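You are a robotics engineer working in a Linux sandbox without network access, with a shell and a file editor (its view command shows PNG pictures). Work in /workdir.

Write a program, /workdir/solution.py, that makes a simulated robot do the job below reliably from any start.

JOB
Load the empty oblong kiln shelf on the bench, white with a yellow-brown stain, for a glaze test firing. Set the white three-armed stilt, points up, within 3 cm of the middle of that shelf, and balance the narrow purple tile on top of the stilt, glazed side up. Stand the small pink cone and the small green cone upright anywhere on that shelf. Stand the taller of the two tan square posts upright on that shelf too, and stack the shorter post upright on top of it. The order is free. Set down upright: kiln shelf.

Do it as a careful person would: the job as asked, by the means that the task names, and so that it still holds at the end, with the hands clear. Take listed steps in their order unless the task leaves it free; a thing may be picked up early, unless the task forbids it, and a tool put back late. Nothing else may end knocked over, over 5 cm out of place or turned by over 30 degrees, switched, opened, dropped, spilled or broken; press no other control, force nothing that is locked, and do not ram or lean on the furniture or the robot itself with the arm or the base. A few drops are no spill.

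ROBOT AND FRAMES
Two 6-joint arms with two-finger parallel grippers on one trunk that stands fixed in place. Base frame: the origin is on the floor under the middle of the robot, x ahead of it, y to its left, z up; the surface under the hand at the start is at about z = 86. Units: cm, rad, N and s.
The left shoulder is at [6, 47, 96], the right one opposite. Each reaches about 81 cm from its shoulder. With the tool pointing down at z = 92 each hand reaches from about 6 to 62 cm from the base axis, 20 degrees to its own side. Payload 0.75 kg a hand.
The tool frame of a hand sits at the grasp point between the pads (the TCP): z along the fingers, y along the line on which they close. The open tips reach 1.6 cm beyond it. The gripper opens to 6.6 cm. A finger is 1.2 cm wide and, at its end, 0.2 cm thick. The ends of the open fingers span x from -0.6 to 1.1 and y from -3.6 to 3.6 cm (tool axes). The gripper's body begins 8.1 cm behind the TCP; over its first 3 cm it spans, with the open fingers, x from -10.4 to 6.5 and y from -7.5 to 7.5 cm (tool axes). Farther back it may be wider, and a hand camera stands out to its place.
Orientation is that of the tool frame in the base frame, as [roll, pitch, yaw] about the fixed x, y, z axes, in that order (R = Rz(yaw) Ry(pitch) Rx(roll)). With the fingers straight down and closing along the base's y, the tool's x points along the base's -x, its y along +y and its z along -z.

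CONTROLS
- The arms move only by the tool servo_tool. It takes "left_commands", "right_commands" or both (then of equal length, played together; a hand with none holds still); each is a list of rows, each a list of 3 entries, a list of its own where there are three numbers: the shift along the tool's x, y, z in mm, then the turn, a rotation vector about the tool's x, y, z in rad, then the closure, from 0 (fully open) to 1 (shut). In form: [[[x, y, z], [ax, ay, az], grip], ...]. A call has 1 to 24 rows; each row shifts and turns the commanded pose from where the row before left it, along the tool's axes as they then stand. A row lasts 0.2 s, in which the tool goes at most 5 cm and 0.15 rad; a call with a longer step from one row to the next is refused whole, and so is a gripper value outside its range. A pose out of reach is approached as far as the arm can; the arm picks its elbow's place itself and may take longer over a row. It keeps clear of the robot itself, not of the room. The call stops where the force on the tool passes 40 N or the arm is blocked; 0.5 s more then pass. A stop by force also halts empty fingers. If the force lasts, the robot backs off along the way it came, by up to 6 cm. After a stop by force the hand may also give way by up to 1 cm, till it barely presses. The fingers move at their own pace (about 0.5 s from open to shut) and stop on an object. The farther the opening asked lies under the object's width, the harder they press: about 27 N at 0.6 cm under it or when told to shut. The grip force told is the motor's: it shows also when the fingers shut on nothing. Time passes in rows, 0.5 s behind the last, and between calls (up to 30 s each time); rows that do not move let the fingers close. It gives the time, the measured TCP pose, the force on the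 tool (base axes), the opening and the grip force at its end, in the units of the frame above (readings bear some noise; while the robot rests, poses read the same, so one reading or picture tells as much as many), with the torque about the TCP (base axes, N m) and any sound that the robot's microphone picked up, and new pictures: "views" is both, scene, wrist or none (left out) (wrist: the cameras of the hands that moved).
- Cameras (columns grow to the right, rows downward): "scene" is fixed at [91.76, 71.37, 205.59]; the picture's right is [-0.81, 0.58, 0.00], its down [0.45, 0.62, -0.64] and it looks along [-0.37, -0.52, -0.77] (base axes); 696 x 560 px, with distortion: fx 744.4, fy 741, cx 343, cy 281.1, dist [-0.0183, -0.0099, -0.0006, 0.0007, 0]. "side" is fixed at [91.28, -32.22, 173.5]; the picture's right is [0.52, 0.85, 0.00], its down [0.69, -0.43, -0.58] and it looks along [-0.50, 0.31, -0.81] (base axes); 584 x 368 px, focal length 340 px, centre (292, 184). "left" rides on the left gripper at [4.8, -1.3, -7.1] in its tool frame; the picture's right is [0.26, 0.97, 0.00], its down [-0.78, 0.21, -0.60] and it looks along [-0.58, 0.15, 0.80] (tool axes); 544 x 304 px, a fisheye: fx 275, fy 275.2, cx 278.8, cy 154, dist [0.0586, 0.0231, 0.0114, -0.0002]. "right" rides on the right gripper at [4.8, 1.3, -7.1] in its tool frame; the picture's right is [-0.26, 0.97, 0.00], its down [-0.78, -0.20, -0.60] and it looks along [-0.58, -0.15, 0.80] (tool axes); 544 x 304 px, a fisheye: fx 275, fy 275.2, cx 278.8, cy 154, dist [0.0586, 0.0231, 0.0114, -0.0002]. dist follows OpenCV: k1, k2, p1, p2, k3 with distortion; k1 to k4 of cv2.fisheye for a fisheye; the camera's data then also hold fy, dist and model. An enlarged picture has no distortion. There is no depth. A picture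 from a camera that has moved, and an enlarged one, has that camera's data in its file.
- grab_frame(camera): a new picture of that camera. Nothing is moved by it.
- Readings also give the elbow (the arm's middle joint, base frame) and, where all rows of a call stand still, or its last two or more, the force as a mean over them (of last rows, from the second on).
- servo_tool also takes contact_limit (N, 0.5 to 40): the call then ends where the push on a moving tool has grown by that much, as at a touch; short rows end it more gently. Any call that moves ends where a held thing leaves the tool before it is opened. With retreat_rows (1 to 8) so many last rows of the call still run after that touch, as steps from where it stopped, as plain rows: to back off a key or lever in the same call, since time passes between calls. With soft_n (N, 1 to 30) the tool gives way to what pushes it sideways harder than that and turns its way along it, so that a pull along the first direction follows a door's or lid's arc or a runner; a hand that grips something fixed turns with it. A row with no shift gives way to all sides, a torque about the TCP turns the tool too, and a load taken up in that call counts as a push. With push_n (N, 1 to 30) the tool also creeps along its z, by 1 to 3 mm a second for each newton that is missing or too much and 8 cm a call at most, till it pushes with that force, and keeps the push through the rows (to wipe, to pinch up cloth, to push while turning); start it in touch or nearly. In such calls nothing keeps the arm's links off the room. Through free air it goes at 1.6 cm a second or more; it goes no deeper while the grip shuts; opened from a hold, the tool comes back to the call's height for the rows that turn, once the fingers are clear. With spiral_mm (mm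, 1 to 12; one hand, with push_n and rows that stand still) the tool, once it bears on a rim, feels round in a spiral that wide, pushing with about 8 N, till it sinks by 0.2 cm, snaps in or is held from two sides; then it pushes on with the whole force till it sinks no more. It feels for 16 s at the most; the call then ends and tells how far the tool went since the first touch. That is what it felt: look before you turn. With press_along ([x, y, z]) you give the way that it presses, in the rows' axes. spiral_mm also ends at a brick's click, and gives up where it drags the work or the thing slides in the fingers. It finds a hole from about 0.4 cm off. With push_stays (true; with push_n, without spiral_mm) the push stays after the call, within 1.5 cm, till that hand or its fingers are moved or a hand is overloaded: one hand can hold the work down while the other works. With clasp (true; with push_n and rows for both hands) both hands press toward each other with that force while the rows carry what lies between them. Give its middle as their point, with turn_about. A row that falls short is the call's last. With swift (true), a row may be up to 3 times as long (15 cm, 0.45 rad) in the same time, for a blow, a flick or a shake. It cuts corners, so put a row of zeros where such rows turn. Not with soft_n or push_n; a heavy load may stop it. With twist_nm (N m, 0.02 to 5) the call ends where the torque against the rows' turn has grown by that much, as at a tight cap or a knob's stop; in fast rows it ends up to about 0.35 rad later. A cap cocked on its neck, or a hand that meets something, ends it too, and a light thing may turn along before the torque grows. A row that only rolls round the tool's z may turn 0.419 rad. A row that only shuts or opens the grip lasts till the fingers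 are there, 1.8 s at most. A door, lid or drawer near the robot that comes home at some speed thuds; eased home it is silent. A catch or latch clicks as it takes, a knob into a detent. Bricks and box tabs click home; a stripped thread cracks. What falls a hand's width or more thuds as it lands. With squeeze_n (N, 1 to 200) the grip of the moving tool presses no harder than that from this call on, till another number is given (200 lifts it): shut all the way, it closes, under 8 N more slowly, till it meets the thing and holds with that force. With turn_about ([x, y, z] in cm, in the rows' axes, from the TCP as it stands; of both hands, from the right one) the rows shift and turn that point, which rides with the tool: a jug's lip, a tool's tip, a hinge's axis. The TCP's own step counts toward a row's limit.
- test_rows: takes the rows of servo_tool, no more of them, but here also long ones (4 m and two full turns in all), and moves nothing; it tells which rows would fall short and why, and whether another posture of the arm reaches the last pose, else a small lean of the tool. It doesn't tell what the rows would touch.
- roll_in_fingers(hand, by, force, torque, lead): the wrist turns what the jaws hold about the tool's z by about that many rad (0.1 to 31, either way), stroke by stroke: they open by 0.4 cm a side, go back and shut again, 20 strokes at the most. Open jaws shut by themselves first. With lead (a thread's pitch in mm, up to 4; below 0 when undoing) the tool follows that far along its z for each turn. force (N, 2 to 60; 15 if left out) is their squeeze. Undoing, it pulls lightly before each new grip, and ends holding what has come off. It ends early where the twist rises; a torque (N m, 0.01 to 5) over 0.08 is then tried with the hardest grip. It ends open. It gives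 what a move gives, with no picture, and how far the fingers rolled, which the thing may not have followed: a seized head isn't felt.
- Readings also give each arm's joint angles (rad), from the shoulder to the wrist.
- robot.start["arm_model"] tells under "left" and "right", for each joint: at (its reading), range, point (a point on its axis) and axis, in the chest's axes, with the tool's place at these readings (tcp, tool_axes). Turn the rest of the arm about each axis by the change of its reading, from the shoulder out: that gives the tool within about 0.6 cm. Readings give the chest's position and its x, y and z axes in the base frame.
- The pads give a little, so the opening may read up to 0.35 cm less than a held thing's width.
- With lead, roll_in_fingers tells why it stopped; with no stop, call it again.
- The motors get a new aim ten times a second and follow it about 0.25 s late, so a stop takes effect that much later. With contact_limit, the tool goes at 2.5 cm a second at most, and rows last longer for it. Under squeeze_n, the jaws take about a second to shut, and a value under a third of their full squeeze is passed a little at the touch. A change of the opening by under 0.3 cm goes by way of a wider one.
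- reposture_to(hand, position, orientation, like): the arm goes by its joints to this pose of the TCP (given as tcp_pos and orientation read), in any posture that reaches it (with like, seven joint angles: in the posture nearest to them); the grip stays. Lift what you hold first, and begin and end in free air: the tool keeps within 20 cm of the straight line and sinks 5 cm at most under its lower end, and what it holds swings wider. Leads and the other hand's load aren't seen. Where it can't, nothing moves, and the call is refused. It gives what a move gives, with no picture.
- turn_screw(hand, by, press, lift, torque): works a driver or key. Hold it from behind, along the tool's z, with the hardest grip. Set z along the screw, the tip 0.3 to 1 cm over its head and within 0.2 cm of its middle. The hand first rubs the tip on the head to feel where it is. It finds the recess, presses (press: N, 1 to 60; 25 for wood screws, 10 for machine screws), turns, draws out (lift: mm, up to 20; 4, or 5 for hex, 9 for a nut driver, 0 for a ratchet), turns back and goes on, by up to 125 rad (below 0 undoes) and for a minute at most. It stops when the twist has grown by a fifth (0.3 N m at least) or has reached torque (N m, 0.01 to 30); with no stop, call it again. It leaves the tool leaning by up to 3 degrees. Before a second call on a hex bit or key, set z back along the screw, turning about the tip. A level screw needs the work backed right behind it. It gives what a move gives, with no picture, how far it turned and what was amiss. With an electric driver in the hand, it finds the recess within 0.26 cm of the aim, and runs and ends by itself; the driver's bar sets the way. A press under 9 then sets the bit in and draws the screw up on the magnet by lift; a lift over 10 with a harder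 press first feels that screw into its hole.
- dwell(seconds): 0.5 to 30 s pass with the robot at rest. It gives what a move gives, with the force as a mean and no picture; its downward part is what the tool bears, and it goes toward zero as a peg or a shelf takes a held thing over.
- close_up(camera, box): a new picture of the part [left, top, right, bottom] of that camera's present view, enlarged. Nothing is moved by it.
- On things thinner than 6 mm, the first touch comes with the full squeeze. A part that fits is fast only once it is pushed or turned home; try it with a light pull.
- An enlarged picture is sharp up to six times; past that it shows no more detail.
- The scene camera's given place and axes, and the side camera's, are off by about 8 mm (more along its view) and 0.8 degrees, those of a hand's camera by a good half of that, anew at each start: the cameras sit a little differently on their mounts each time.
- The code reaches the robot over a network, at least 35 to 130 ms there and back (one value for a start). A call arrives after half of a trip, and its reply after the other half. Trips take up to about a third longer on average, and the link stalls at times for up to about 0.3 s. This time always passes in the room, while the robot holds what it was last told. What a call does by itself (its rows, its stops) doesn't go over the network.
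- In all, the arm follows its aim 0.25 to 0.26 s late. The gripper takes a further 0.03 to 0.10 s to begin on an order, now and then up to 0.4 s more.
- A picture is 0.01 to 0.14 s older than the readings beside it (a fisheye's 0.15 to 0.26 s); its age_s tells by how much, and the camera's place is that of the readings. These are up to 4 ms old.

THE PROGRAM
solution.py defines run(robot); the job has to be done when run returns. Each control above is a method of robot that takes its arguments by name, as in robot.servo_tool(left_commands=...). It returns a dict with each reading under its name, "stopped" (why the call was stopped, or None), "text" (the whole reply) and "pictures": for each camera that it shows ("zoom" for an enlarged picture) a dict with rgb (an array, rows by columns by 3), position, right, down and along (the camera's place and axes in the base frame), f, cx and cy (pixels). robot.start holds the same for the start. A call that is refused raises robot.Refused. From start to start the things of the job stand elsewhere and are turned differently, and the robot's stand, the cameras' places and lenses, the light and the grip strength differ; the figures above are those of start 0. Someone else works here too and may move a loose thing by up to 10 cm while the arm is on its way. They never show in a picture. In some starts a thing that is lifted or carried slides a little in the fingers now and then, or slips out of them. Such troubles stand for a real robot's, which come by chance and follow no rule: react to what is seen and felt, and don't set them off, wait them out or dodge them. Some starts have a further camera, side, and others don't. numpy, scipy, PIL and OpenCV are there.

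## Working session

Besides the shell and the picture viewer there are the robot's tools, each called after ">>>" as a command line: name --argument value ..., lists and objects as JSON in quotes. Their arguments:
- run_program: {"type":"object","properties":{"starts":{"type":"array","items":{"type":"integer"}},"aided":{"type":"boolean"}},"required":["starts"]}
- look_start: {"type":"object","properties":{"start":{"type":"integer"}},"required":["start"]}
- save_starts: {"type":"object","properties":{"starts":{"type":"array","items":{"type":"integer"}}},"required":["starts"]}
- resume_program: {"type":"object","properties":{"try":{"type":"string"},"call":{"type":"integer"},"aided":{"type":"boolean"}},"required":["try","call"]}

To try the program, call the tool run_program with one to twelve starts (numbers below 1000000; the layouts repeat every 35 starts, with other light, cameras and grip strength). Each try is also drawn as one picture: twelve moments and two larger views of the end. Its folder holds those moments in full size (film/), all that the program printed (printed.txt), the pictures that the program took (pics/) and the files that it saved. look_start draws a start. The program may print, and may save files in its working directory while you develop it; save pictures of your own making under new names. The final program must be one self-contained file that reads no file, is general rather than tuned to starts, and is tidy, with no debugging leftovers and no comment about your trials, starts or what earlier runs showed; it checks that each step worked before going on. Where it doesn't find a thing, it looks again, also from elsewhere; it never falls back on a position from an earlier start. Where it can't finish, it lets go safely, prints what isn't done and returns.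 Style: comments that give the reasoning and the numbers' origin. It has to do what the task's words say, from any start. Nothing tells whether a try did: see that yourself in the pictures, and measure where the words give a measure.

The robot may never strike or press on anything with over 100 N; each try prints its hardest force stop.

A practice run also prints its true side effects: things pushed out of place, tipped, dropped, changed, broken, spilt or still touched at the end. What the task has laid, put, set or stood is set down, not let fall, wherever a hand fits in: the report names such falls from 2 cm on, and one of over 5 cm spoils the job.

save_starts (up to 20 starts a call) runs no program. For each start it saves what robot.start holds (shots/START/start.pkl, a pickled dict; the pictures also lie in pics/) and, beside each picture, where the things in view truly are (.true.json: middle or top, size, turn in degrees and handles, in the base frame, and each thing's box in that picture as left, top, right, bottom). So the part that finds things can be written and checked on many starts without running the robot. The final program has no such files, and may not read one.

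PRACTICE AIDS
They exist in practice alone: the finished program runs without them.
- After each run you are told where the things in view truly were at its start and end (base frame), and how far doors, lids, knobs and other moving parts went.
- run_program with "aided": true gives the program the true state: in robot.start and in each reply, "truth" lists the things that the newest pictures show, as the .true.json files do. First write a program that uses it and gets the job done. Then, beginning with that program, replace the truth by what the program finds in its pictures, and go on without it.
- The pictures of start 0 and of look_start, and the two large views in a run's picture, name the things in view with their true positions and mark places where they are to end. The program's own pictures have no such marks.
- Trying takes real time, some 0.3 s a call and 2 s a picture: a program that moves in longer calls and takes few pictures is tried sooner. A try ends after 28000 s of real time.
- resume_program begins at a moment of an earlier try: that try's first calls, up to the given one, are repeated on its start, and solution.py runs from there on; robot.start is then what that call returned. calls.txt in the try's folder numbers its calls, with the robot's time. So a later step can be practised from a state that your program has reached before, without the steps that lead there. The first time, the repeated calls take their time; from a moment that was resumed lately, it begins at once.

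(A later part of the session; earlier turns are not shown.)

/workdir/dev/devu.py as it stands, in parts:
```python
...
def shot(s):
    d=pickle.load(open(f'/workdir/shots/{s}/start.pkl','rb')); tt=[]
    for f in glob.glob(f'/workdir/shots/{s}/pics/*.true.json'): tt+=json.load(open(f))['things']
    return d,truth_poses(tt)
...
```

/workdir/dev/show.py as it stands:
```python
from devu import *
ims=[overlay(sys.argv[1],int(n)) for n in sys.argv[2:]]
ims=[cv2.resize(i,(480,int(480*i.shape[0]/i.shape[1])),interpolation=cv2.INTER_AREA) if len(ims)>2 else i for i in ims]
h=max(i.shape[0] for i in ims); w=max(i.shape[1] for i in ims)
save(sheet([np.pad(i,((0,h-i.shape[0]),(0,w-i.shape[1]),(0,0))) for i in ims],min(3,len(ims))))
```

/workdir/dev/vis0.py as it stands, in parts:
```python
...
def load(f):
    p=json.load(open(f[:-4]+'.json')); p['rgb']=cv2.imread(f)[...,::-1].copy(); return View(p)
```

>>> run_program --starts '[1000,1037,1074,1111]' --aided true

```text
start 1000: the program ran to its end; ended at 1004 s after 511 calls; force stops 0; side effects: none; picture: runs/019_start1000/film.png
truly, at the start (base frame, cm): kiln stilt middle [37.1, -18.8, 87.2], turned 151.0 degrees; half kiln shelf top [67.9, -23.0, 88.2], turned 108.0 degrees; liner tile middle [37.3, -34.4, 86.5], turned 126.0 degrees; firing cone middle [27.0, -35.9, 87.1], turned -35.0 degrees; guard cone middle [35.1, -54.1, 87.1], turned -107.0 degrees; kiln post middle [27.2, -9.2, 91.1], turned 67.0 degrees; short kiln post middle [43.4, 12.1, 88.5], turned -84.0 degrees; guard cone tip middle [35.1, -54.2, 89.5], turned to 0.0 degrees (shut 0.0, open 95.0); firing cone tip middle [27.1, -35.9, 89.5], turned to 0.0 degrees (shut 0.0, open 95.0); square tile middle [57.0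, 47.0, 86.5], turned -96.0 degrees; kitchen scale tare button middle [54.4, 59.5, 87.9], slid to -0.0 (shut 0.0, open 0.2); kitchen scale middle [63.0, 65.0, 86.9], turned -90.0 degrees; sponge middle [71.0, 45.0, 87.6]; half kiln shelf middle [67.9, -23.0, 87.1], turned 108.0 degrees
truly, at the end (base frame, cm): kiln stilt middle [68.4, -22.5, 89.4], turned 60.0 degrees; half kiln shelf top [67.9, -23.0, 88.2], turned 108.0 degrees; liner tile middle [68.5, -23.6, 89.9], turned -149.0 degrees; firing cone middle [64.7, -40.6, 89.3], turned 0.0 degrees; guard cone middle [56.3, -10.2, 89.3], turned -150.0 degrees; kiln post middle [73.5, -39.4, 93.3], turned 90.0 degrees; short kiln post middle [73.6, -39.4, 100.9], turned -91.0 degrees
truly, parts that move: guard cone tip turns from 0 (shut) to 95 (open) degrees: 0 at the start, 0 to 0 on the way, 0 at the end; firing cone tip turns from 0 (shut) to 95 (open) degrees: 0 at the start, 0 to 0 on the way, 0 at the end; kitchen scale tare button slides from 0 (shut) to 2 (open) mm: -0 at the start, -0 to -0 on the way, -0 at the end; second kiln isolator lever turns from -40 (shut) to 40 (open) degrees: 40 at the start, 40 to 40 on the way, 40 at the end
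Looking again, as the pink cone is not where it was.
Looking again, as the tall post is not where it was.
The shelf is loaded.
sim 1004 real 1197 cpu 229 calls 511 pics 139

start 1037: the program ran to its end; ended at 2654 s after 1299 calls; force stops 0; side effects: stilt tipped; post tipped; picture: runs/019_start1037/film.png
truly, at the start (base frame, cm): kiln stilt middle [32.3, -2.0, 87.2], turned 87.0 degrees; half kiln shelf top [63.3, 13.5, 88.2], turned -100.0 degrees; liner tile middle [39.7, -6.5, 86.5], turned -102.0 degrees; firing cone middle [28.6, -9.4, 87.1], turned 175.0 degrees; guard cone middle [31.3, -19.8, 87.1], turned -74.0 degrees; kiln post middle [28.2, 11.5, 91.1], turned -84.0 degrees; short kiln post middle [37.3, 32.6, 88.5], turned -125.0 degrees; firing cone tip middle [28.5, -9.4, 89.5], turned to 0.0 degrees (shut 0.0, open 95.0); guard cone tip middle [31.3, -19.9, 89.5], turned to 0.0 degrees (shut 0.0, open 95.0); half kiln shelf middle [63.3, 13.5, 87.1], turned -100.0 degrees
truly, at the end (base frame, cm): kiln stilt middle [44.6, -38.0, 87.7], turned -12.0 degrees; half kiln shelf top [63.3, 13.5, 88.2], turned -100.0 degrees; liner tile middle [39.7, -6.5, 86.5], turned -102.0 degrees; firing cone middle [59.5, 31.8, 89.3], turned 76.0 degrees; guard cone middle [53.1, -4.2, 89.3], turned -136.0 degrees; kiln post middle [33.6, 16.6, 88.1], turned -177.0 degrees; short kiln post middle [37.3, 32.6, 88.5], turned -125.0 degrees
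truly, parts that move: firing cone tip turns from 0 (shut) to 95 (open) degrees: 0 at the start, 0 to 0 on the way, 0 at the end; guard cone tip turns from 0 (shut) to 95 (open) degrees: 0 at the start, 0 to 0 on the way, 0 at the end; kitchen scale tare button slides from 0 (shut) to 2 (open) mm: -0 at the start, -0 to -0 on the way, -0 at the end
Looking again, as the tall post is not where it was.
Looking again, as the tall post is not where it was.
Looking again, as the fingers did not close on the tall post.
Looking again, as the tall post is not where it was.
Not done: stilt, tile, tall post, short post.
sim 2654 real 3147 cpu 702 calls 1299 pics 247

start 1074: the program ran to its end; ended at 950 s after 431 calls; force stops 0; side effects: stilt tipped; picture: runs/019_start1074/film.png
truly, at the start (base frame, cm): kiln stilt middle [28.4, 6.5, 87.2], turned 73.0 degrees; half kiln shelf top [60.6, 10.9, 88.2], turned 100.0 degrees; liner tile middle [34.9, -8.5, 86.5], turned -177.0 degrees; firing cone middle [29.6, -2.2, 87.1], turned -74.0 degrees; guard cone middle [25.1, -28.0, 87.1], turned 85.0 degrees; kiln post middle [25.1, 22.9, 91.1], turned 176.0 degrees; short kiln post middle [34.5, 40.0, 88.5], turned -93.0 degrees; firing cone tip middle [29.6, -2.3, 89.5], turned to 0.0 degrees (shut 0.0, open 95.0); guard cone tip middle [25.1, -27.9, 89.5], turned to 0.0 degrees (shut 0.0, open 95.0); half kiln shelf middle [60.6, 10.9, 87.1], turned 100.0 degrees
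truly, at the end (base frame, cm): kiln stilt middle [38.6, 16.4, 88.8], turned -137.0 degrees; half kiln shelf top [60.6, 10.9, 88.2], turned 100.0 degrees; liner tile middle [34.9, -8.5, 86.5], turned -177.0 degrees; firing cone middle [50.9, 27.0, 89.3], turned -29.0 degrees; guard cone middle [55.5, -11.2, 89.3], turned 29.0 degrees; kiln post middle [59.0, 31.9, 93.3], turned 46.0 degrees; short kiln post middle [59.2, 32.1, 100.9], turned 47.0 degrees
truly, parts that move: firing cone tip turns from 0 (shut) to 95 (open) degrees: 0 at the start, 0 to 0 on the way, 0 at the end; guard cone tip turns from 0 (shut) to 95 (open) degrees: 0 at the start, 0 to 0 on the way, 0 at the end; kitchen scale tare button slides from 0 (shut) to 2 (open) mm: -0 at the start, -0 to -0 on the way, -0 at the end
Looking again, as the stilt is not where it was.
Looking again, as the tall post is not where it was.
Looking again, as the short post is not where it was.
Not done: stilt, tile.
sim 950 real 1125 cpu 254 calls 431 pics 115

start 1111: the program ran to its end; ended at 968 s after 489 calls; force stops 0; side effects: none; picture: runs/019_start1111/film.png
truly, at the start (base frame, cm): kiln stilt middle [26.7, -4.5, 87.2], turned -26.0 degrees; half kiln shelf top [57.2, -6.3, 88.2], turned -77.0 degrees; liner tile middle [36.1, -12.9, 86.5], turned 87.0 degrees; firing cone middle [27.9, -19.2, 87.1], turned 29.0 degrees; guard cone middle [32.8, -35.2, 87.1], turned 15.0 degrees; kiln post middle [33.8, 9.0, 91.1], turned 15.0 degrees; short kiln post middle [31.7, 26.9, 88.5], turned -56.0 degrees; firing cone tip middle [27.9, -19.1, 89.5], turned to 0.0 degrees (shut 0.0, open 95.0); guard cone tip middle [32.9, -35.2, 89.5], turned to 0.0 degrees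 (shut 0.0, open 95.0); half kiln shelf middle [57.2, -6.3, 87.1], turned -77.0 degrees
truly, at the end (base frame, cm): kiln stilt middle [57.2, -6.6, 89.4], turned -14.0 degrees; half kiln shelf top [57.2, -6.3, 88.2], turned -77.0 degrees; liner tile middle [56.6, -6.0, 89.9], turned 16.0 degrees; firing cone middle [54.7, -24.9, 89.3], turned 31.0 degrees; guard cone middle [68.6, -23.4, 89.3], turned 30.0 degrees; kiln post middle [46.1, 10.5, 93.3], turned -119.0 degrees; short kiln post middle [46.2, 10.3, 100.9], turned 60.0 degrees; kitchen scale tare button middle [54.4, 69.5, 87.9], slid to -0.0 (shut 0.0, open 0.2)
truly, parts that move: firing cone tip turns from 0 (shut) to 95 (open) degrees: 0 at the start, 0 to 0 on the way, 0 at the end; guard cone tip turns from 0 (shut) to 95 (open) degrees: 0 at the start, 0 to 0 on the way, 0 at the end; kitchen scale tare button slides from 0 (shut) to 2 (open) mm: -0 at the start, -0 to -0 on the way, -0 at the end
Looking again, as the tall post is not where it was.
Looking again, as the short post is not where it was.
The shelf is loaded.
sim 968 real 1120 cpu 182 calls 489 pics 122
```

```bash
cd /workdir; grep -v "look \|scene v\|  move\|follow" runs/019_start1074/log.txt | sed -n '10,62p' | cut -c1-200
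```

```text
  20.5    search tall post (22.46 23.12 86.00 y-4) 0.5s
  20.5    search short post (31.90 40.26 86.00 y-3) 0.4s
  20.5    search stilt (25.58 6.12 86.00 y73) 1.1s
  20.5    search tile (32.32 -8.35 86.00 y3) 0.6s
  20.5    search pink cone (26.98 -2.00 86.00 y-73) 1.7s
  20.5    search green cone (22.45 -27.85 86.00 y85) 0.8s
  20.5 map 12s shelf (58.06 11.09 86.00 y100) tall post(22.46 23.12 86.00 y-4) short post(31.90 40.26 86.00 y-3) stilt(25.58 6.12 86.00 y73) tile(32.32 -8.35 86.00 y3) pink cone(26.98 -2.00 86.00 y-73
  20.5   gap 6.6 -> 6.61 c18
  60.6   gap 6.6 -> 6.64 c30
  87.9 SABOTAGE stilt 15.88633366554754
  90.8   gap 3.6 -> 3.57 c44
 102.6       TRUTH stilt [33.4  5.6 87.2] y74.0 t0 foot 86.0
 103.3    search stilt (30.70 5.26 86.00 y74) 0.8s
 103.3    check stilt True q0.15 s1.00 [ 5.12 -0.86  0.  ] [-0.   -0.    1.38] 
 103.3 TROUBLE the stilt is not where it was c49
 121.0 SABOTAGE stilt 16.26115240483589
 121.0   gap 3.6 -> 3.57 c54
 130.6    check stilt True q0.92 s1.00 [-0.04 -0.03  0.  ] [-0.    0.    0.06] 
 130.6    check pink cone True q0.92 s0.86 [ 0.   -0.07  0.  ] [-0.   0.  -0.5] 
 135.0    check stilt True q0.94 s1.00 [0.01 0.01 0.  ] [-0.    0.   -0.09] 
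 135.0    check pink cone True q0.95 s0.68 [-0.02  0.01  0.  ] [-0.    0.   -0.38] 
 141.9   gap 0 -> 1.11 c65
 144.1       TRUTH stilt [33.5  5.6 89.5] y74.0 t0 foot 88.3
 144.8    in hand 0.96/0.77 0.95/0.86 u 0.85/0.78 0.73/0.88 n4 [-0.07 -0.06 -0.08] [-0.44  0.29  0.38] gap 1.11 (30.74 5.22 88.40 y74)
 144.8    check pink cone True q0.94 s0.77 [-0.01 -0.01  0.  ] [-0.    0.    0.32] 
 144.8 SABOTAGE stilt 14.656306575919498
 150.9       TRUTH stilt [34.8  8.6 91.2] y64.0 t39 foot 88.5
 155.2       TRUTH stilt [36.  11.9 91.1] y56.0 t79 foot 88.1
 159.8       TRUTH stilt [37.6 15.5 90.7] y-136.0 t118 foot 87.6
 160.6    in hand 0.79/0.76 0.77/0.86 u 0.74/0.75 0.77/0.86 n104 [-0.02 -0.03  0.04] [-0.51  0.82 -0.6 ] gap 1.1 (35.94 16.56 90.70 y47 t116.9)
 167.4       TRUTH stilt [37.4 15.5 88.6] y-136.0 t119 foot 85.5
 170.9       TRUTH stilt [37.6 15.4 88.5] y-137.0 t120 foot 85.5
 173.2       TRUTH stilt [38.6 16.4 88.8] y-137.0 t90 foot 86.0
 173.2   gap 3.6 -> 3.55 c80
 177.3    search stilt False 2.1s
 177.3    check stilt False q0.40 s0.90 [0. 0. 0.] [0. 0. 0.] 
 195.7    search stilt False 0.8s
 195.7    check stilt False q0.19 s1.00 [0. 0. 0.] [0. 0. 0.] LOST
 195.7    search stilt False 1.3s
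 195.7    search stilt False 2.5s
 203.3   gap 6.6 -> 6.58 c90
 210.2    search stilt False 2.1s
 210.2   gap 6.6 -> 6.58 c94
 221.8    search stilt False 2.4s
 221.8   gap 6.6 -> 6.58 c98
 231.2    search stilt False 0.8s
 231.2   gap 6.6 -> 6.58 c101
 236.2    search stilt False 2.0s
 236.2   gap 6.6 -> 6.58 c104
 245.2    search stilt False 1.9s
 245.2   gap 6.6 -> 6.58 c107
 251.9    search stilt False 2.2s
 265.0   gap 6.6 -> 6.64 c113
```

```bash
cd /workdir; grep "PLAN\|replan\|TROUBLE\|HUNT\|SABO\|search" runs/019_start1037/log.txt | cut -c1-190 | head -70
```

```text
  22.1    search tall post (27.54 13.37 86.00 y7) 0.4s
  22.1    search short post (36.79 34.47 86.00 y54) 0.4s
  22.1    search stilt (31.59 -0.75 86.00 y87) 1.1s
  22.1    search tile (39.03 -4.69 86.00 y78) 0.8s
  22.1    search pink cone (27.86 -7.52 86.00 y175) 1.4s
  22.1    search green cone (30.48 -17.96 86.00 y-73) 1.2s
  91.0 SABOTAGE stilt 18.016855773284654
 119.5 SABOTAGE stilt 15.457651397011487
 156.2    search stilt False 1.1s
 172.2    search stilt False 0.7s
 172.2    search stilt False 1.3s
 172.2    search stilt False 3.0s
 184.2    search stilt False 1.4s
 194.7    search stilt False 1.6s
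 216.1    search stilt False 1.3s
 222.1    search stilt False 1.9s
 229.7    search stilt False 1.7s
 237.1    search stilt False 1.9s
 258.2    search stilt False 1.8s
 265.3    search stilt False 1.5s
 271.7    search stilt False 1.5s
 289.3    search stilt False 6.1s
 301.3    search stilt False 4.1s
 301.3 HUNTED stilt False
 314.3 SABOTAGE pink cone 17.114480140613008
 346.4 SABOTAGE pink cone 12.948018953660366
 389.1    search stilt False 0.7s
 389.1    search stilt False 1.4s
 389.1    search stilt False 2.8s
 389.1 PLAN pink cone 4.8 0s right (28.91 -3.90 87.78 y-180 t100.2) -> (26.87 -0.50 86.84 y45 t30.1) lean 56 at [0.   0.   0.57] c168
 427.9  replan pink cone 3.4 0s right False -> (26.87 -0.50 86.84 y45 t30.1) lean 56 at [0.12 0.01 0.5 ] c187
 474.7    search stilt False 0.6s
 474.7    search stilt False 1.3s
 474.7    search stilt False 2.7s
 474.7 PLAN pink cone 1.8 1s left (26.83 -0.38 86.00 y46) -> (58.98 33.67 88.20 y75) lean 10 at [0.   0.   0.28] c208
 505.5  replan pink cone 1.6 0s left False -> (58.98 33.67 88.20 y75) lean 13 at [0.05 0.07 0.26] c222
 543.2    search stilt False 0.7s
 543.2    search stilt False 1.6s
 543.2    search stilt False 2.8s
 543.2 SABOTAGE green cone 7.174902381984927
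 578.5 SABOTAGE green cone 12.805452260346215
 615.5    search stilt False 0.7s
 615.5    search stilt False 1.6s
 615.5    search stilt False 2.8s
 615.5 PLAN green cone 4.8 0s right (34.32 -25.17 87.38 y-44 t101.3) -> (34.64 -24.02 86.64 y-90 t30.1) lean 56 at [0.   0.   0.57] c276
 646.2  replan green cone 3.4 0s right False -> (34.64 -24.02 86.64 y-90 t30.1) lean 55 at [-0.   -0.04  0.51] c292
 688.2    search stilt False 0.6s
 688.2    search stilt False 1.3s
 688.2    search stilt False 2.8s
 688.2 PLAN green cone 2.2 0s right (34.60 -23.95 86.00 y-87) -> (52.46 -2.50 88.20 y-135) lean 28 at [0.   0.   0.43] c313
 723.3  replan green cone 1.6 0s right False -> (52.46 -2.50 88.20 y-135) lean 28 at [-0.12  0.02  0.2 ] c331
 763.5    search stilt False 0.7s
 763.5    search stilt False 1.5s
 763.5    search stilt False 2.7s
 763.5 SABOTAGE tall post 5.5413451878664715
 799.2 SABOTAGE tall post 4.107141291250798
 839.3    search tall post (26.32 15.87 88.11 y0 t90.0) 1.9s
 839.3 TROUBLE the tall post is not where it was c388
 859.3    search stilt False 0.7s
 859.3    search stilt False 1.4s
 859.3    search stilt False 2.7s
 867.5 PLAN tall post 5.4 5s left (26.32 15.87 88.11 y0 t90.0) -> (28.40 20.00 86.00 y180) lean -44 at [0.   0.   6.15] c399
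 902.0    search tall post (24.99 15.87 88.11 y1 t90.0) 5.0s
 902.0 TROUBLE the tall post is not where it was c416
 925.1    search stilt False 0.6s
 925.1    search stilt False 1.6s
 925.1    search stilt False 2.9s
 933.9 PLAN tall post 9.1 5s left (25.31 15.81 88.11 y-1 t90.0) -> (70.72 29.77 88.20 y-15) lean 46 at [0.   0.   6.15] c425
 976.0 TROUBLE the fingers did not close on the tall post c448
 990.0    search stilt False 0.6s
```

```bash
cd /workdir; awk '$1>=140 && $1<=172' runs/019_start1037/log.txt | cut -c1-200; echo ....;  awk '$1>=799 && $1<=1075' runs/019_start1037/log.txt | grep -v "stilt" | cut -c1-200
```

```text
 143.3       TRUTH stilt [ 44.9 -38.   88. ] y-15.0 t119 foot 83.7
 144.5       TRUTH stilt [ 44.6 -37.9  87.9] y-15.0 t119 foot 83.7
 145.7       TRUTH stilt [ 44.9 -37.9  88.2] y-15.0 t119 foot 83.9
 145.7   move right [ 43.32 -35.18  90.99] first [-0.16  0.15  0.19] miss [-0.11 -0.02 -0.03] 0.4 deg calls 3 lead [ 3. -4. -2.  4.  3.  0.]
 146.9       TRUTH stilt [ 44.9 -37.9  87.8] y-15.0 t119 foot 83.5
 149.3       TRUTH stilt [ 44.7 -37.9  87.8] y-15.0 t119 foot 83.6
 150.5   move right [ 43.32 -35.18  90.43] first None miss [ 0.08  0.02 -0.23] 0.5 deg calls 4 lead [0. 0. 0. 0. 0. 0.]
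 152.0       TRUTH stilt [ 44.6 -38.   87.7] y-12.0 t114 foot 83.4
 152.0   gap 3.6 -> 3.6 c74
 155.4   move right [ 43.2  -30.97  96.18] first [-0.19  0.09  0.28] miss [-0.19  0.09  0.28] 0.2 deg calls 1 lead [0. 0. 0. 0. 0. 0.]
 156.2   look right v014 c77 was off [-0.03  0.03 -0.03] [-0.07  0.02 -0.04] deg sd 0.05 
 156.2    search stilt False 1.1s
 156.2    check stilt False q0.36 s0.49 [0. 0. 0.] [0. 0. 0.] 
....
 799.2   look left v084 c368 was off [ 0.05 -0.04  0.03] [ 0.16  0.15 -0.12] deg sd 0.14 
 799.2   scene v085 c369 [27.13 13.77 94.74]
 799.2    in hand 0.99/0.72 0.00/0.00 u 0.54/0.74 0.00/0.00 n4 [ 0.26 -0.01 -0.23] [-0.95 -2.41 -0.2 ] gap 4.17 (27.32 13.76 88.53 y7 t2.5)
 799.2 SABOTAGE tall post 4.107141291250798
 804.9       TRUTH tall post [26.5 11.4 94.5] y-49.0 t18 foot 89.0
 809.1       TRUTH tall post [26.6 10.  94.7] y-14.0 t37 foot 89.4
 813.3       TRUTH tall post [28.7  9.5 93.8] y21.0 t56 foot 89.2
 817.6       TRUTH tall post [30.8 11.  92.3] y56.0 t74 foot 88.8
 822.0       TRUTH tall post [31.7 14.2 90.4] y90.0 t93 foot 88.1
 822.0   follow left 11.0 miss [ 0.15  0.01 -0.02] q [0.7  0.71 1.18 0.39 1.8  0.62]
 822.8   look left v086 c376 was off [-0.22  0.08  0.2 ] [ 0.23 -0.26 -0.14] deg sd 0.02 
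 822.8   scene v087 c377 [32.17 16.07 90.03]
 822.8    in hand 0.99/0.73 0.00/0.00 u 0.99/0.73 0.00/0.00 n4 [0. 0. 0.] [0. 0. 0.] gap 4.17 (25.98 16.09 90.51 y-180 t90.2)
 825.8       TRUTH tall post [32.  14.1 90.2] y91.0 t93 foot 87.9
 825.8   move left [32.51 15.98 89.94] first None miss [-0.02 -0.   -0.06] 0.2 deg calls 1 lead [-0. -3. -2.  1. -2.  0.]
 828.0       TRUTH tall post [31.8 14.2 88.5] y91.0 t93 foot 86.1
 829.2   move left [32.51 15.98 88.14] first [ 0.18 -0.13 -0.12] miss [ 0.14 -0.1   0.02] 0.4 deg calls 2 lead [ 1.  0. -3. -4. -7. -4.]
 830.4       TRUTH tall post [31.9 14.  88.3] y91.0 t92 foot 86.0
 831.6       TRUTH tall post [32.  14.  88.1] y91.0 t90 foot 86.0
 834.0   move left [32.51 15.98 87.58] first None miss [ 0.07 -0.   -0.48] 0.3 deg calls 4 lead [0. 0. 0. 0. 0. 0.]
 835.5   gap 6.6 -> 6.57 c385
 838.5   move left [34.56 16.   93.87] first [ 0.17 -0.06  0.25] miss [ 0.17 -0.06  0.25] 0.8 deg calls 1 lead [0. 0. 0. 0. 0. 0.]
 839.3   look left v088 c388 was off [ 0.02 -0.01 -0.04] [ 0.07  0.13 -0.02] deg sd 0.02 
 839.3    search tall post (26.32 15.87 88.11 y0 t90.0) 1.9s
 839.3    check tall post True q0.39 s1.00 [ 0.01 -0.13  2.11] [-127.08   -0.45 -127.08] 
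 839.3 TROUBLE the tall post is not where it was c388
 851.4   move left [ 37.18  16.08 100.48] first [ 1.17 -0.37  2.53] miss [ 1.38 -0.22  4.1 ] 3.7 deg calls 5 lead [0. 0. 0. 0. 0. 0.]
 859.3   scene v089 c396
 859.3   scene v090 c397 [ 43.3 -36.   90.3]
 867.5 PLAN tall post 5.4 5s left (26.32 15.87 88.11 y0 t90.0) -> (28.40 20.00 86.00 y180) lean -44 at [0.   0.   6.15] c399
 867.5   gap 6.6 -> 6.57 c399
 885.8   look left v091 c404 was off [ 0.24 -0.17 -0.2 ] [-0.06  0.29  0.01] deg sd 0.02 
 885.8    check tall post True q0.93 s1.00 [-0.05  0.01  0.  ] [-0.   0.   0.2] 
 894.0   move left [34.76 15.96 93.61] first [-0.2   0.66  0.52] miss [-0.82  1.33  1.  ] 6.8 deg calls 5 lead [0. 0. 0. 0. 0. 0.]
 896.4       TRUTH tall post [31.2 14.4 88.3] y92.0 t90 foot 86.0
 897.7       TRUTH tall post [30.7 14.6 88.4] y92.0 t90 foot 86.0
 901.2       TRUTH tall post [30.7 14.1 88.1] y91.0 t90 foot 86.0
 901.2   move left [33.12 15.95 89.77] first [-1.38  0.88 -0.92] miss [-0.94  1.46 -0.98] 7.6 deg calls 5 lead [0. 0. 0. 0. 0. 0.]
 902.0   look left v092 c416 was off [-0.01 -0.04 -0.  ] [ 0.01  0.12 -0.05] deg sd 0.03 
 902.0    search tall post (24.99 15.87 88.11 y1 t90.0) 5.0s
 902.0    check tall post True q0.48 s0.87 [-1.28 -0.    0.  ] [-0.    0.    0.38] 
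 902.0 TROUBLE the tall post is not where it was c416
 912.3       TRUTH tall post [31.  13.8 88.1] y89.0 t90 foot 86.0
 912.3   move left [36.35 14.96 97.82] first [0.03 0.35 0.27] miss [0.03 0.35 0.27] 4.2 deg calls 1 lead [0. 0. 0. 0. 0. 0.]
 925.1   scene v093 c421
 925.1   scene v094 c422 [ 43.3 -36.   90.3]
 925.1   scene v095 c423 [24.99 15.87 90.11]
 925.1    check tall post True q0.99 s1.00 [ 0.32 -0.07 -0.  ] [ 0.    0.   -2.28] 
 933.9 PLAN tall post 9.1 5s left (25.31 15.81 88.11 y-1 t90.0) -> (70.72 29.77 88.20 y-15) lean 46 at [0.   0.   6.15] c425
 933.9   gap 6.6 -> 6.55 c425
 946.8   look left v096 c429 was off [-0.23  0.15  0.18] [ 0.13 -0.27 -0.1 ] deg sd 0.02 
 946.8    check tall post True q1.00 s1.00 [ 0.01 -0.02  0.  ] [-0.   -0.    0.06] 
 955.3   move left [33.69 15.61 93.61] first [-0.26  0.6   0.04] miss [-0.94  1.22  1.22] 6.7 deg calls 5 lead [0. 0. 0. 0. 0. 0.]
 957.5       TRUTH tall post [29.9 14.1 88.2] y90.0 t90 foot 86.0
 958.7       TRUTH tall post [29.3 14.3 88.3] y90.0 t90 foot 86.0
 962.4       TRUTH tall post [29.4 13.9 88.1] y88.0 t90 foot 86.0
 962.4   move left [32.14 15.64 89.78] first [-1.42  0.83 -1.14] miss [-1.    1.35 -1.15] 7.3 deg calls 5 lead [0. 0. 0. 0. 0. 0.]
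 963.2   look left v097 c441 was off [-0.03 -0.   -0.03] [-0.  -0.1  0. ] deg sd 0.02 
 963.2    check tall post True q0.73 s0.95 [-0.33  0.2  -0.  ] [ 0.    0.   -1.14] 
 968.4       TRUTH tall post [29.2 14.6 88.7] y85.0 t90 foot 86.0
 969.6       TRUTH tall post [28.2 15.  88.1] y86.0 t90 foot 86.0
 970.8       TRUTH tall post [28.2 15.  88.1] y-15.0 t90 foot 86.0
 974.4       TRUTH tall post [28.2 14.9 88.1] y82.0 t90 foot 86.0
 974.4   move left [31.13 15.74 88.11] first [-1.8   0.49 -2.53] miss [-1.37  1.5   0.2 ] 7.7 deg calls 6 lead [0. 0. 0. 0. 0. 0.]
 976.0       TRUTH tall post [27.2 13.6 88.1] y-26.0 t90 foot 86.0
 976.0   gap 0 -> 0.0 c448
 976.0 TROUBLE the fingers did not close on the tall post c448
 977.4   gap 1.6 -> 1.6 c449
 981.0   move left [34.89 14.42 94.95] first [-0.24  0.56 -0.19] miss [-0.24  0.56 -0.19] 4.6 deg calls 1 lead [0. 0. 0. 0. 0. 0.]
 990.0   scene v098 c454
 990.0   scene v099 c455 [ 43.3 -36.   90.3]
 990.0   scene v100 c456 [24.99 15.99 90.11]
 990.0    search tall post (22.50 18.43 88.11 y-36 t90.0) 0.9s
 990.0    check tall post True q0.17 s1.00 [-2.48  2.44 -0.  ] [ -0.    -0.   -33.36] 
 999.2 PLAN tall post 7.3 2s left (22.50 18.43 88.11 y-36 t90.0) -> (69.62 33.53 88.20 y-45) lean 56 at [0.   0.   6.15] c458
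1003.0   gap 6.6 -> 6.59 c459
1011.3   look left v101 c463 was off [0.12 0.05 0.  ] [-0.08  0.    0.05] deg sd 0.02 
1011.3    check tall post True q1.00 s1.00 [-0.03 -0.03 -0.  ] [ 0.   -0.    0.26] 
1019.8   move left [28.85 13.86 93.61] first [-0.34  0.54  0.43] miss [-1.03  1.08  1.52] 7.0 deg calls 5 lead [0. 0. 0. 0. 0. 0.]
1027.1   move left [27.91 14.53 89.83] first [-0.45  0.62  0.94] miss [-1.56  1.52  1.48] 7.6 deg calls 5 lead [0. 0. 0. 0. 0. 0.]
1027.9   look left v102 c475 was off [0.   0.03 0.01] [-0.04  0.   -0.  ] deg sd 0.03 
1027.9    check tall post True q1.00 s0.76 [-0.02 -0.01  0.  ] [ 0.   -0.    0.09] 
1038.9   move left [27.47 14.84 88.11] first [-0.91  0.72  0.69] miss [-1.58  1.64  1.3 ] 7.5 deg calls 6 lead [0. 0. 0. 0. 0. 0.]
1040.3       TRUTH tall post [26.9 13.4 88.1] y-27.0 t90 foot 86.0
1040.3   gap 0 -> 4.25 c482
1042.6       TRUTH tall post [27.5 12.8 89.6] y-25.0 t82 foot 86.7
1043.8       TRUTH tall post [27.3 12.5 89.7] y-27.0 t82 foot 86.9
1047.4       TRUTH tall post [28.3 11.9 88.9] y-33.0 t81 foot 86.0
1047.4   move left [29.05 13.2  89.11] first [-0.74  0.52  0.3 ] miss [-1.55  1.42  0.99] 7.4 deg calls 5 lead [0. 0. 0. 0. 0. 0.]
1048.2   look left v103 c489 was off [-0.02 -0.04 -0.05] [ 0.09 -0.06  0.04] deg sd 0.02 
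1048.2   scene v104 c490 [30.53 11.65 88.03]
1048.2    in hand 1.00/0.56 1.00/0.25 u 0.07/0.69 0.66/0.28 n4 [ 0.18 -0.45 -0.07] [-1.08 -1.97  1.86] gap 4.19 (23.62 16.77 88.09 y-37 t80.7)
1048.2  replan tall post 7.2 13s left False -> (24.10 24.31 88.11 y-45 t90.0) lean 61 at [1.45 0.04 8.48] c490
1065.3       TRUTH tall post [28.8 18.  89.9] y-30.0 t88 foot 87.6
1065.3   follow left 11.0 miss [-0.67  0.72  0.35] q [ 0.89  0.56  1.36 -0.01  1.61  0.09]
1066.1   look left v105 c493 was off [0.05 0.04 0.03] [-0.09  0.13 -0.02] deg sd 0.02 
1066.1   scene v106 c494 [30.75 17.55 88.59]
1066.1    in hand 1.00/0.56 0.98/0.26 u 0.81/0.56 0.36/0.26 n4 [ 0.04  0.01 -0.  ] [ 0.75  2.17 -0.58] gap 4.19 (24.52 23.45 89.68 y-43 t87.4)
1069.7       TRUTH tall post [28.8 18.2 89.8] y-27.0 t86 foot 87.3
1070.9       TRUTH tall post [28.8 18.2 89.8] y-36.0 t86 foot 87.3
1072.1       TRUTH tall post [28.8 17.9 89.7] y-42.0 t86 foot 87.3
1074.5       TRUTH tall post [29.5 17.3 88.7] y-38.0 t83 foot 86.0
1074.5   move left [30.15 18.31 88.94] first [-0.74  0.5   0.23] miss [-1.5   1.46  1.16] 7.2 deg calls 5 lead [0. 0. 0. 0. 0. 0.]
```

```bash
cd /workdir/dev; cat > an42.py <<'EOF'
from devu import *
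J=pickle.load(open(f'/workdir/runs/{sys.argv[1]}/joints.pkl','rb'))
for j in J:
    if float(sys.argv[2])<=j['t']<=float(sys.argv[3]): print('%.1f'%j['t'],j['arm'][0],j['n'],'aim',j['aim'],'q',j['q'],'err',((j['q']-j['goal'])*1000).round())
d,_=shot(2); print(np.array(d['arm_model']['left']['range']))
EOF
python3 an42.py 019_start1037 833 903; sed -n '383,412p' ../runs/019_start1037/calls.txt | cut -c1-150
```

```text
834.0 l 1 aim [0.69 0.69 1.18 0.39 1.76 0.6 ] q [0.69 0.74 1.19 0.39 1.76 0.6 ] err [-0.  3. -3. -0. 11. -2.]
838.5 l 10 aim [0.67 0.74 0.97 0.41 1.96 0.67] q [0.67 0.75 0.99 0.41 1.95 0.66] err [-0.  5.  6.  4.  3. -3.]
846.6 l 13 aim [0.64 0.9  0.62 0.52 2.29 0.86] q [0.64 0.84 0.7  0.48 2.19 0.8 ] err [   3.  -64.  234.  -35. -100.  -56.]
847.8 l 1 aim [0.63 0.92 0.62 0.54 2.31 0.87] q [0.64 0.84 0.74 0.49 2.19 0.8 ] err [  2. -64. 269. -25. -99. -54.]
849.0 l 1 aim [0.63 0.92 0.62 0.54 2.31 0.87] q [0.64 0.84 0.74 0.49 2.19 0.8 ] err [  2. -63. 268. -25. -99. -54.]
850.2 l 1 aim [0.63 0.92 0.62 0.54 2.31 0.87] q [0.64 0.84 0.73 0.5  2.19 0.8 ] err [ -2. -61. 264. -19. -97. -49.]
851.4 l 1 aim [0.64 0.84 0.72 0.5  2.2  0.81] q [0.64 0.81 0.8  0.48 2.1  0.76] err [  0. -29.  75. -22. -87. -49.]
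854.7 l 13 aim [ 0.64 -0.27  1.5  -0.    1.89 -0.  ] q [ 0.65 -0.36  1.64  0.    1.77  0.02] err [  11. -120.  148.    4. -123.   16.]
859.3 l 20 aim [-1.   -0.24  1.48 -0.    1.89 -0.  ] q [-1.12 -0.27  1.67  0.09  1.78 -0.1 ] err [-122.  -28.  170.   92. -112. -105.]
866.1 l 3 aim [-1.12 -0.24  1.48 -0.    1.89  0.  ] q [-1.23 -0.27  1.68  0.09  1.77 -0.09] err [-111.  -25.  182.   93. -123.  -91.]
867.5 l 4 aim [-1.   -0.24  1.48 -0.    1.89  0.  ] q [-1.12 -0.27  1.67  0.09  1.77 -0.1 ] err [-122.  -26.  177.   94. -122.  -99.]
876.7 l 17 aim [-0.54  0.08  1.42  0.21  1.86 -0.87] q [-0.6   0.03  1.57  0.28  1.74 -0.95] err [ -61.  -43.  144.   65. -108.  -84.]
881.0 l 17 aim [ 0.06  0.43  1.17  0.33  1.94 -1.65] q [ 0.04  0.37  1.28  0.36  1.84 -1.7 ] err [ -15.  -59.  104.   34. -101.  -56.]
885.0 l 17 aim [ 0.67  0.79  0.91  0.46  2.03 -2.45] q [ 0.67  0.75  0.97  0.44  1.95 -2.48] err [  7. -47.  49. -14. -79. -28.]
889.2 l 5 aim [ 0.66  0.77  0.94  0.45  2.02 -2.45] q [ 0.67  0.74  1.    0.43  1.93 -2.49] err [  7. -33.  50. -16. -85. -40.]
890.4 l 1 aim [ 0.66  0.79  0.93  0.47  2.03 -2.43] q [ 0.67  0.74  0.98  0.44  1.95 -2.47] err [  1. -29.  29.  -5. -66. -20.]
891.6 l 1 aim [ 0.66  0.79  0.93  0.47  2.03 -2.43] q [ 0.66  0.74  0.98  0.45  1.95 -2.47] err [ -0. -29.  29.   3. -65. -19.]
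892.8 l 1 aim [ 0.66  0.79  0.93  0.46  2.03 -2.43] q [ 0.66  0.75  0.98  0.45  1.95 -2.47] err [ -1. -28.  29.   5. -65. -19.]
894.0 l 1 aim [ 0.66  0.74  0.97  0.46  1.96 -2.47] q [ 0.66  0.74  1.01  0.45  1.88 -2.49] err [  1.  -4.  29.  -6. -73. -24.]
896.4 l 7 aim [ 0.69  0.75  1.12  0.43  1.88 -2.51] q [ 0.67  0.72  1.12  0.43  1.81 -2.53] err [ -9. -40.   1.  -0. -72. -16.]
897.7 l 1 aim [ 0.69  0.77  1.12  0.43  1.9  -2.5 ] q [ 0.68  0.72  1.12  0.42  1.83 -2.52] err [ -3. -33.   2.  -4. -44. -10.]
898.9 l 1 aim [ 0.69  0.77  1.11  0.44  1.9  -2.49] q [ 0.68  0.73  1.11  0.43  1.84 -2.51] err [ -2. -30.  -3.  -3. -41.  -1.]
900.0 l 1 aim [ 0.7   0.77  1.12  0.44  1.9  -2.49] q [ 0.68  0.72  1.12  0.43  1.83 -2.51] err [ -1. -31.  -1.  -3. -44.   1.]
901.2 l 1 aim [ 0.68  0.72  1.1   0.43  1.84 -2.51] q [ 0.69  0.7   1.14  0.43  1.77 -2.51] err [  8. -25.  24.   3. -61.  -4.]
[[-3.05  3.05]
 [-1.82  1.22]
 [ 0.    0.  ]
 [ 0.03  3.11]
 [-3.05  3.05]
 [-1.83  2.2 ]
 [-3.05  3.05]]
383 832.8 s servo_tool
384 834.0 s servo_tool
385 835.5 s servo_tool
386 838.5 s servo_tool
387 839.3 s servo_tool
388 839.4 s close_up
389 846.6 s servo_tool
390 847.8 s servo_tool
391 849.0 s servo_tool
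392 850.2 s servo_tool
393 851.4 s servo_tool
394 854.7 s servo_tool
395 859.3 s servo_tool
396 859.4 s grab_frame
397 859.7 s close_up
398 866.1 s servo_tool
399 867.5 s servo_tool
400 876.7 s servo_tool
401 881.0 s servo_tool
402 885.0 s servo_tool
403 885.8 s servo_tool
404 885.9 s close_up
405 889.2 s servo_tool
406 890.4 s servo_tool
407 891.6 s servo_tool
408 892.8 s servo_tool
409 894.0 s servo_tool
410 896.4 s servo_tool
411 897.7 s servo_tool
412 898.9 s servo_tool
```

```bash
cd /workdir; cat > solution.py <<'EOF'
def run(robot):
    print(robot.start["stopped"]); print(robot.start["text"][:1200])
EOF
OMP_NUM_THREADS=1 timeout 100 python3 dev/show.py 019_start1037 14 17 18
```

```text
(no output)
```

>>> resume_program --try "019_start1037" --call 389

```text
start 1037: the program ran to its end; ended at 845 s after 0 calls; force stops 0; side effects: stilt tipped; post tipped; picture: runs/020_start1037/film.png
truly, at the start (base frame, cm): kiln stilt middle [32.3, -2.0, 87.2], turned 87.0 degrees; half kiln shelf top [63.3, 13.5, 88.2], turned -100.0 degrees; liner tile middle [39.7, -6.5, 86.5], turned -102.0 degrees; firing cone middle [28.6, -9.4, 87.1], turned 175.0 degrees; guard cone middle [31.3, -19.8, 87.1], turned -74.0 degrees; kiln post middle [28.2, 11.5, 91.1], turned -84.0 degrees; short kiln post middle [37.3, 32.6, 88.5], turned -125.0 degrees; firing cone tip middle [28.5, -9.4, 89.5], turned to 0.0 degrees (shut 0.0, open 95.0); guard cone tip middle [31.3, -19.9, 89.5], turned to 0.0 degrees (shut 0.0, open 95.0); half kiln shelf middle [63.3, 13.5, 87.1], turned -100.0 degrees
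truly, at the end (base frame, cm): kiln stilt middle [44.7, -38.8, 87.9], turned 1.0 degrees; half kiln shelf top [63.3, 13.5, 88.2], turned -100.0 degrees; liner tile middle [39.7, -6.5, 86.5], turned -102.0 degrees; firing cone middle [59.6, 31.8, 89.3], turned 75.0 degrees; guard cone middle [53.3, -4.0, 89.3], turned -135.0 degrees; kiln post middle [32.1, 14.0, 88.1], turned 91.0 degrees; short kiln post middle [37.3, 32.6, 88.5], turned -125.0 degrees; guard cone tip middle [53.2, -4.1, 91.7], turned to 0.0 degrees (shut 0.0, open 95.0); half kiln shelf middle [63.3, 13.5, 87.1], turned -100.0 degrees; firing cone tip middle [59.6, 31.9, 91.7], turned to 0.0 degrees (shut 0.0, open 95.0)
truly, parts that move: firing cone tip turns from 0 (shut) to 95 (open) degrees: 0 at the start, 0 to 0 on the way, 0 at the end; guard cone tip turns from 0 (shut) to 95 (open) degrees: 0 at the start, 0 to 0 on the way, 0 at the end
None
time_s: 845.0
left_tcp_pos: [37.54, 13.92, 97.48]
left_orientation: [3.102, -0.745, -3.133]
left_force: [9.8, -8.2, 4.0]
left_mean force: [9.47, -8.07, 3.77]
left_moment: [-0.14, -0.28, 0.14]
left_finger_gap: 6.56
left_finger_force: 0.1
left_joint angles: [0.642, 0.84, 0.0, 0.712, 0.483, 2.185, 0.796]
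left_elbow: [27.23, 31.02, 111.42]
right_tcp_pos: [20.53, -69.46, 115.98]
right_orientation: [-3.14, 0.002, 2.14]
right_force: [1.3, -0.5, -0.2]
right_mean force: [0.24, -0.55, 0.33]
right_moment: [-0.01, -0.05, -0.01]
right_finger_gap: 5.0
right_finger_force: 0.0
right_joint angles: [-0.995, -0.253, 0.0, 1.504, -0.002, 1.89, 0.005]
right_elbow: [4.77, -45.46, 126.42]
left joints allow a turn about the tool's z of: [3.84, -2.269]
chest position: [0.01, -0.01, 96.01]
chest axes: [[1.0, 0.0, 0.0], [0.0, 1.0, 0.0], [0.0, 0.0, 1.0]]
```

View /workdir/dev/v.png

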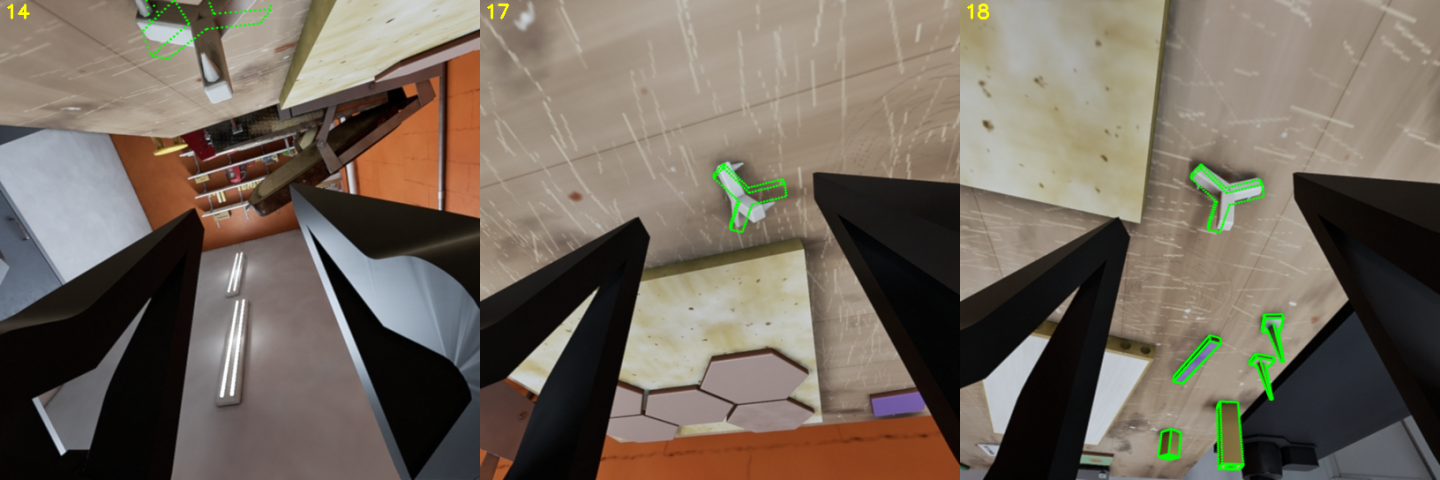

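```bash
cd /workdir/dev; cat > an43.py <<'EOF'
from devu import *
E={}
for f in glob.glob('/workdir/runs/01[4589]*/joints.pkl'):
    if '019_start1037' in f: continue
    for j in pickle.load(open(f,'rb')):
        g=j['goal'].copy(); g[2]=max(g[2],0.64)
        E.setdefault(j['rest'],[]).append((np.abs(j['q']-g).max(),f.split('/')[-2],j['t'],np.abs(j['q']-g).argmax()))
for r,e in E.items():
    e.sort(reverse=True); print(r,len(e),np.percentile([x[0] for x in e],[50,90,99,99.9])*1000,[(round(x[0]*1000),x[1],x[2],int(x[3])) for x in e[:5]])
EOF
python3 an43.py
```

```text
0 1505 [ 6.94 12.01 18.73 23.53] [(24, '018_start2184', 342.8, 2), (24, '014_start1074', 158.8, 2), (23, '018_start1592', 86.1, 1), (23, '018_start2110', 412.7, 2), (23, '015_start1629', 70.0, 2)]
1 787 [ 6.41 11.71 20.84 31.08] [(31, '019_start1111', 669.1, 1), (31, '019_start1000', 959.6, 3), (23, '014_start1037', 8.2, 1), (22, '019_start1000', 737.8, 2), (22, '015_start1592', 277.7, 1)]
2 3128 [ 6.62 12.2  20.34 48.81] [(78, '014_start1407', 388.1, 3), (55, '014_start1407', 397.4, 5), (52, '014_start1407', 392.6, 5), (50, '014_start1407', 393.8, 5), (44, '014_start1407', 391.4, 5)]
```

```bash
cd /workdir/dev; python3 an42.py 014_start1407 375 402 | head -14; awk '$1>=372 && $1<=404' ../runs/014_start1407/log.txt | cut -c1-180
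```

```text
376.4 l 15 aim [ 0.99  0.41  1.43 -0.75  0.83  1.26] q [ 1.    0.42  1.45 -0.74  0.83  1.27] err [ 5. -2.  8.  7. -7. -1.]
380.4 l 15 aim [ 0.67  0.63  1.05  0.07  0.68 -0.06] q [ 0.67  0.64  1.07  0.06  0.68 -0.06] err [-1. -5.  6. -9. -5.  5.]
388.1 l 18 aim [ 0.65  0.47  1.49  1.84  0.1  -1.86] q [ 0.65  0.53  1.49  1.76  0.1  -1.78] err [ -2.   2.  -4. -78.  -8.  73.]
390.2 l 5 aim [ 0.66  0.54  1.5   2.06  0.12 -2.08] q [ 0.65  0.54  1.5   2.07  0.11 -2.09] err [ -3.  -7.  -5.  11. -10. -13.]
391.4 l 1 aim [ 0.66  0.54  1.51  2.05  0.12 -2.07] q [ 0.65  0.54  1.5   2.02  0.12 -2.03] err [ -7.  -8.  -3. -38.   0.  44.]
392.6 l 1 aim [ 0.67  0.55  1.51  2.07  0.12 -2.09] q [ 0.66  0.54  1.51  2.1   0.12 -2.13] err [ -2.  -8.  -0.  47.  -1. -52.]
393.8 l 1 aim [ 0.67  0.55  1.51  2.05  0.12 -2.06] q [ 0.66  0.54  1.51  2.1   0.13 -2.12] err [ -1.  -8.   1.  44.   4. -50.]
396.2 l 7 aim [ 0.66  0.55  1.51  2.13  0.13 -2.15] q [ 0.66  0.54  1.51  2.16  0.13 -2.17] err [ -0. -15.  -3.  21.  -3. -12.]
397.4 l 1 aim [ 0.66  0.56  1.51  2.12  0.13 -2.14] q [ 0.65  0.54  1.51  2.08  0.13 -2.1 ] err [ -3. -15.  -5. -51.   3.  55.]
398.6 l 1 aim [ 0.67  0.56  1.52  2.15  0.12 -2.17] q [ 0.66  0.55  1.51  2.15  0.13 -2.16] err [ -1. -13.  -5.  14.   3. -10.]
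[[-3.05  3.05]
 [-1.82  1.22]
 [ 0.    0.  ]
 [ 0.03  3.11]
 376.4       TRUTH tall post [44.6  6.4 93.6] y-11.0 t18 foot 88.1
 380.4       TRUTH tall post [57.1  6.6 93.9] y-44.0 t24 foot 88.4
 380.4   follow left 11.0 miss [-0.08 -0.17 -0.09] q [ 0.67  0.64  1.07  0.06  0.68 -0.06]
 381.2   look left v039 c185 was off [-0.12  0.19 -0.07] [ 0.23 -0.14 -0.05] deg sd 0.01 
 381.2    in hand q0.84 s0.57 u0.19 [0.97 0.04 0.39] [-0.26 24.83 -1.8 ] gap 4.2 (57.32 6.80 89.78 y-44 t24.8)
 381.2    check green cone True q0.97 s0.80 [ 0.02 -0.01  0.  ] [-0.    0.   -0.33] 
 388.1       TRUTH tall post [58.1  5.8 93.9] y-45.0 t1 foot 88.7
 388.1   move left [59.76  4.02 97.27] first [-0.16 -0.2   0.15] miss [-0.16 -0.2   0.15] 0.7 deg calls 1 lead [0. 0. 0. 0. 0. 0.]
 390.2       TRUTH tall post [58.2  5.8 93.4] y-45.0 t1 foot 88.2
 392.6       TRUTH tall post [58.1  5.6 93.4] y-45.0 t2 foot 88.2
 393.8   move left [59.76  4.02 95.97] first [-0.35 -0.27 -0.64] miss [-0.1  -0.05 -0.61] 0.9 deg calls 4 lead [ 9. 15.  7. -8.  9.  8.]
 397.4       TRUTH tall post [57.9  5.4 93.3] y-45.0 t1 foot 88.2
 398.6   move left [59.76  4.02 95.41] first [-0.15 -0.04 -1.17] miss [-0.13  0.06 -1.14] 1.2 deg calls 3 lead [  7.  15.  10.   8.   5. -13.]
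 400.0   gap 5.1 -> 5.07 c194
 403.7   move left [ 56.63   6.72 100.85] first [-0.01 -0.06  0.56] miss [-0.01 -0.06  0.56] 0.7 deg calls 1 lead [ 4.  8.  5.  4.  3. -7.]
```

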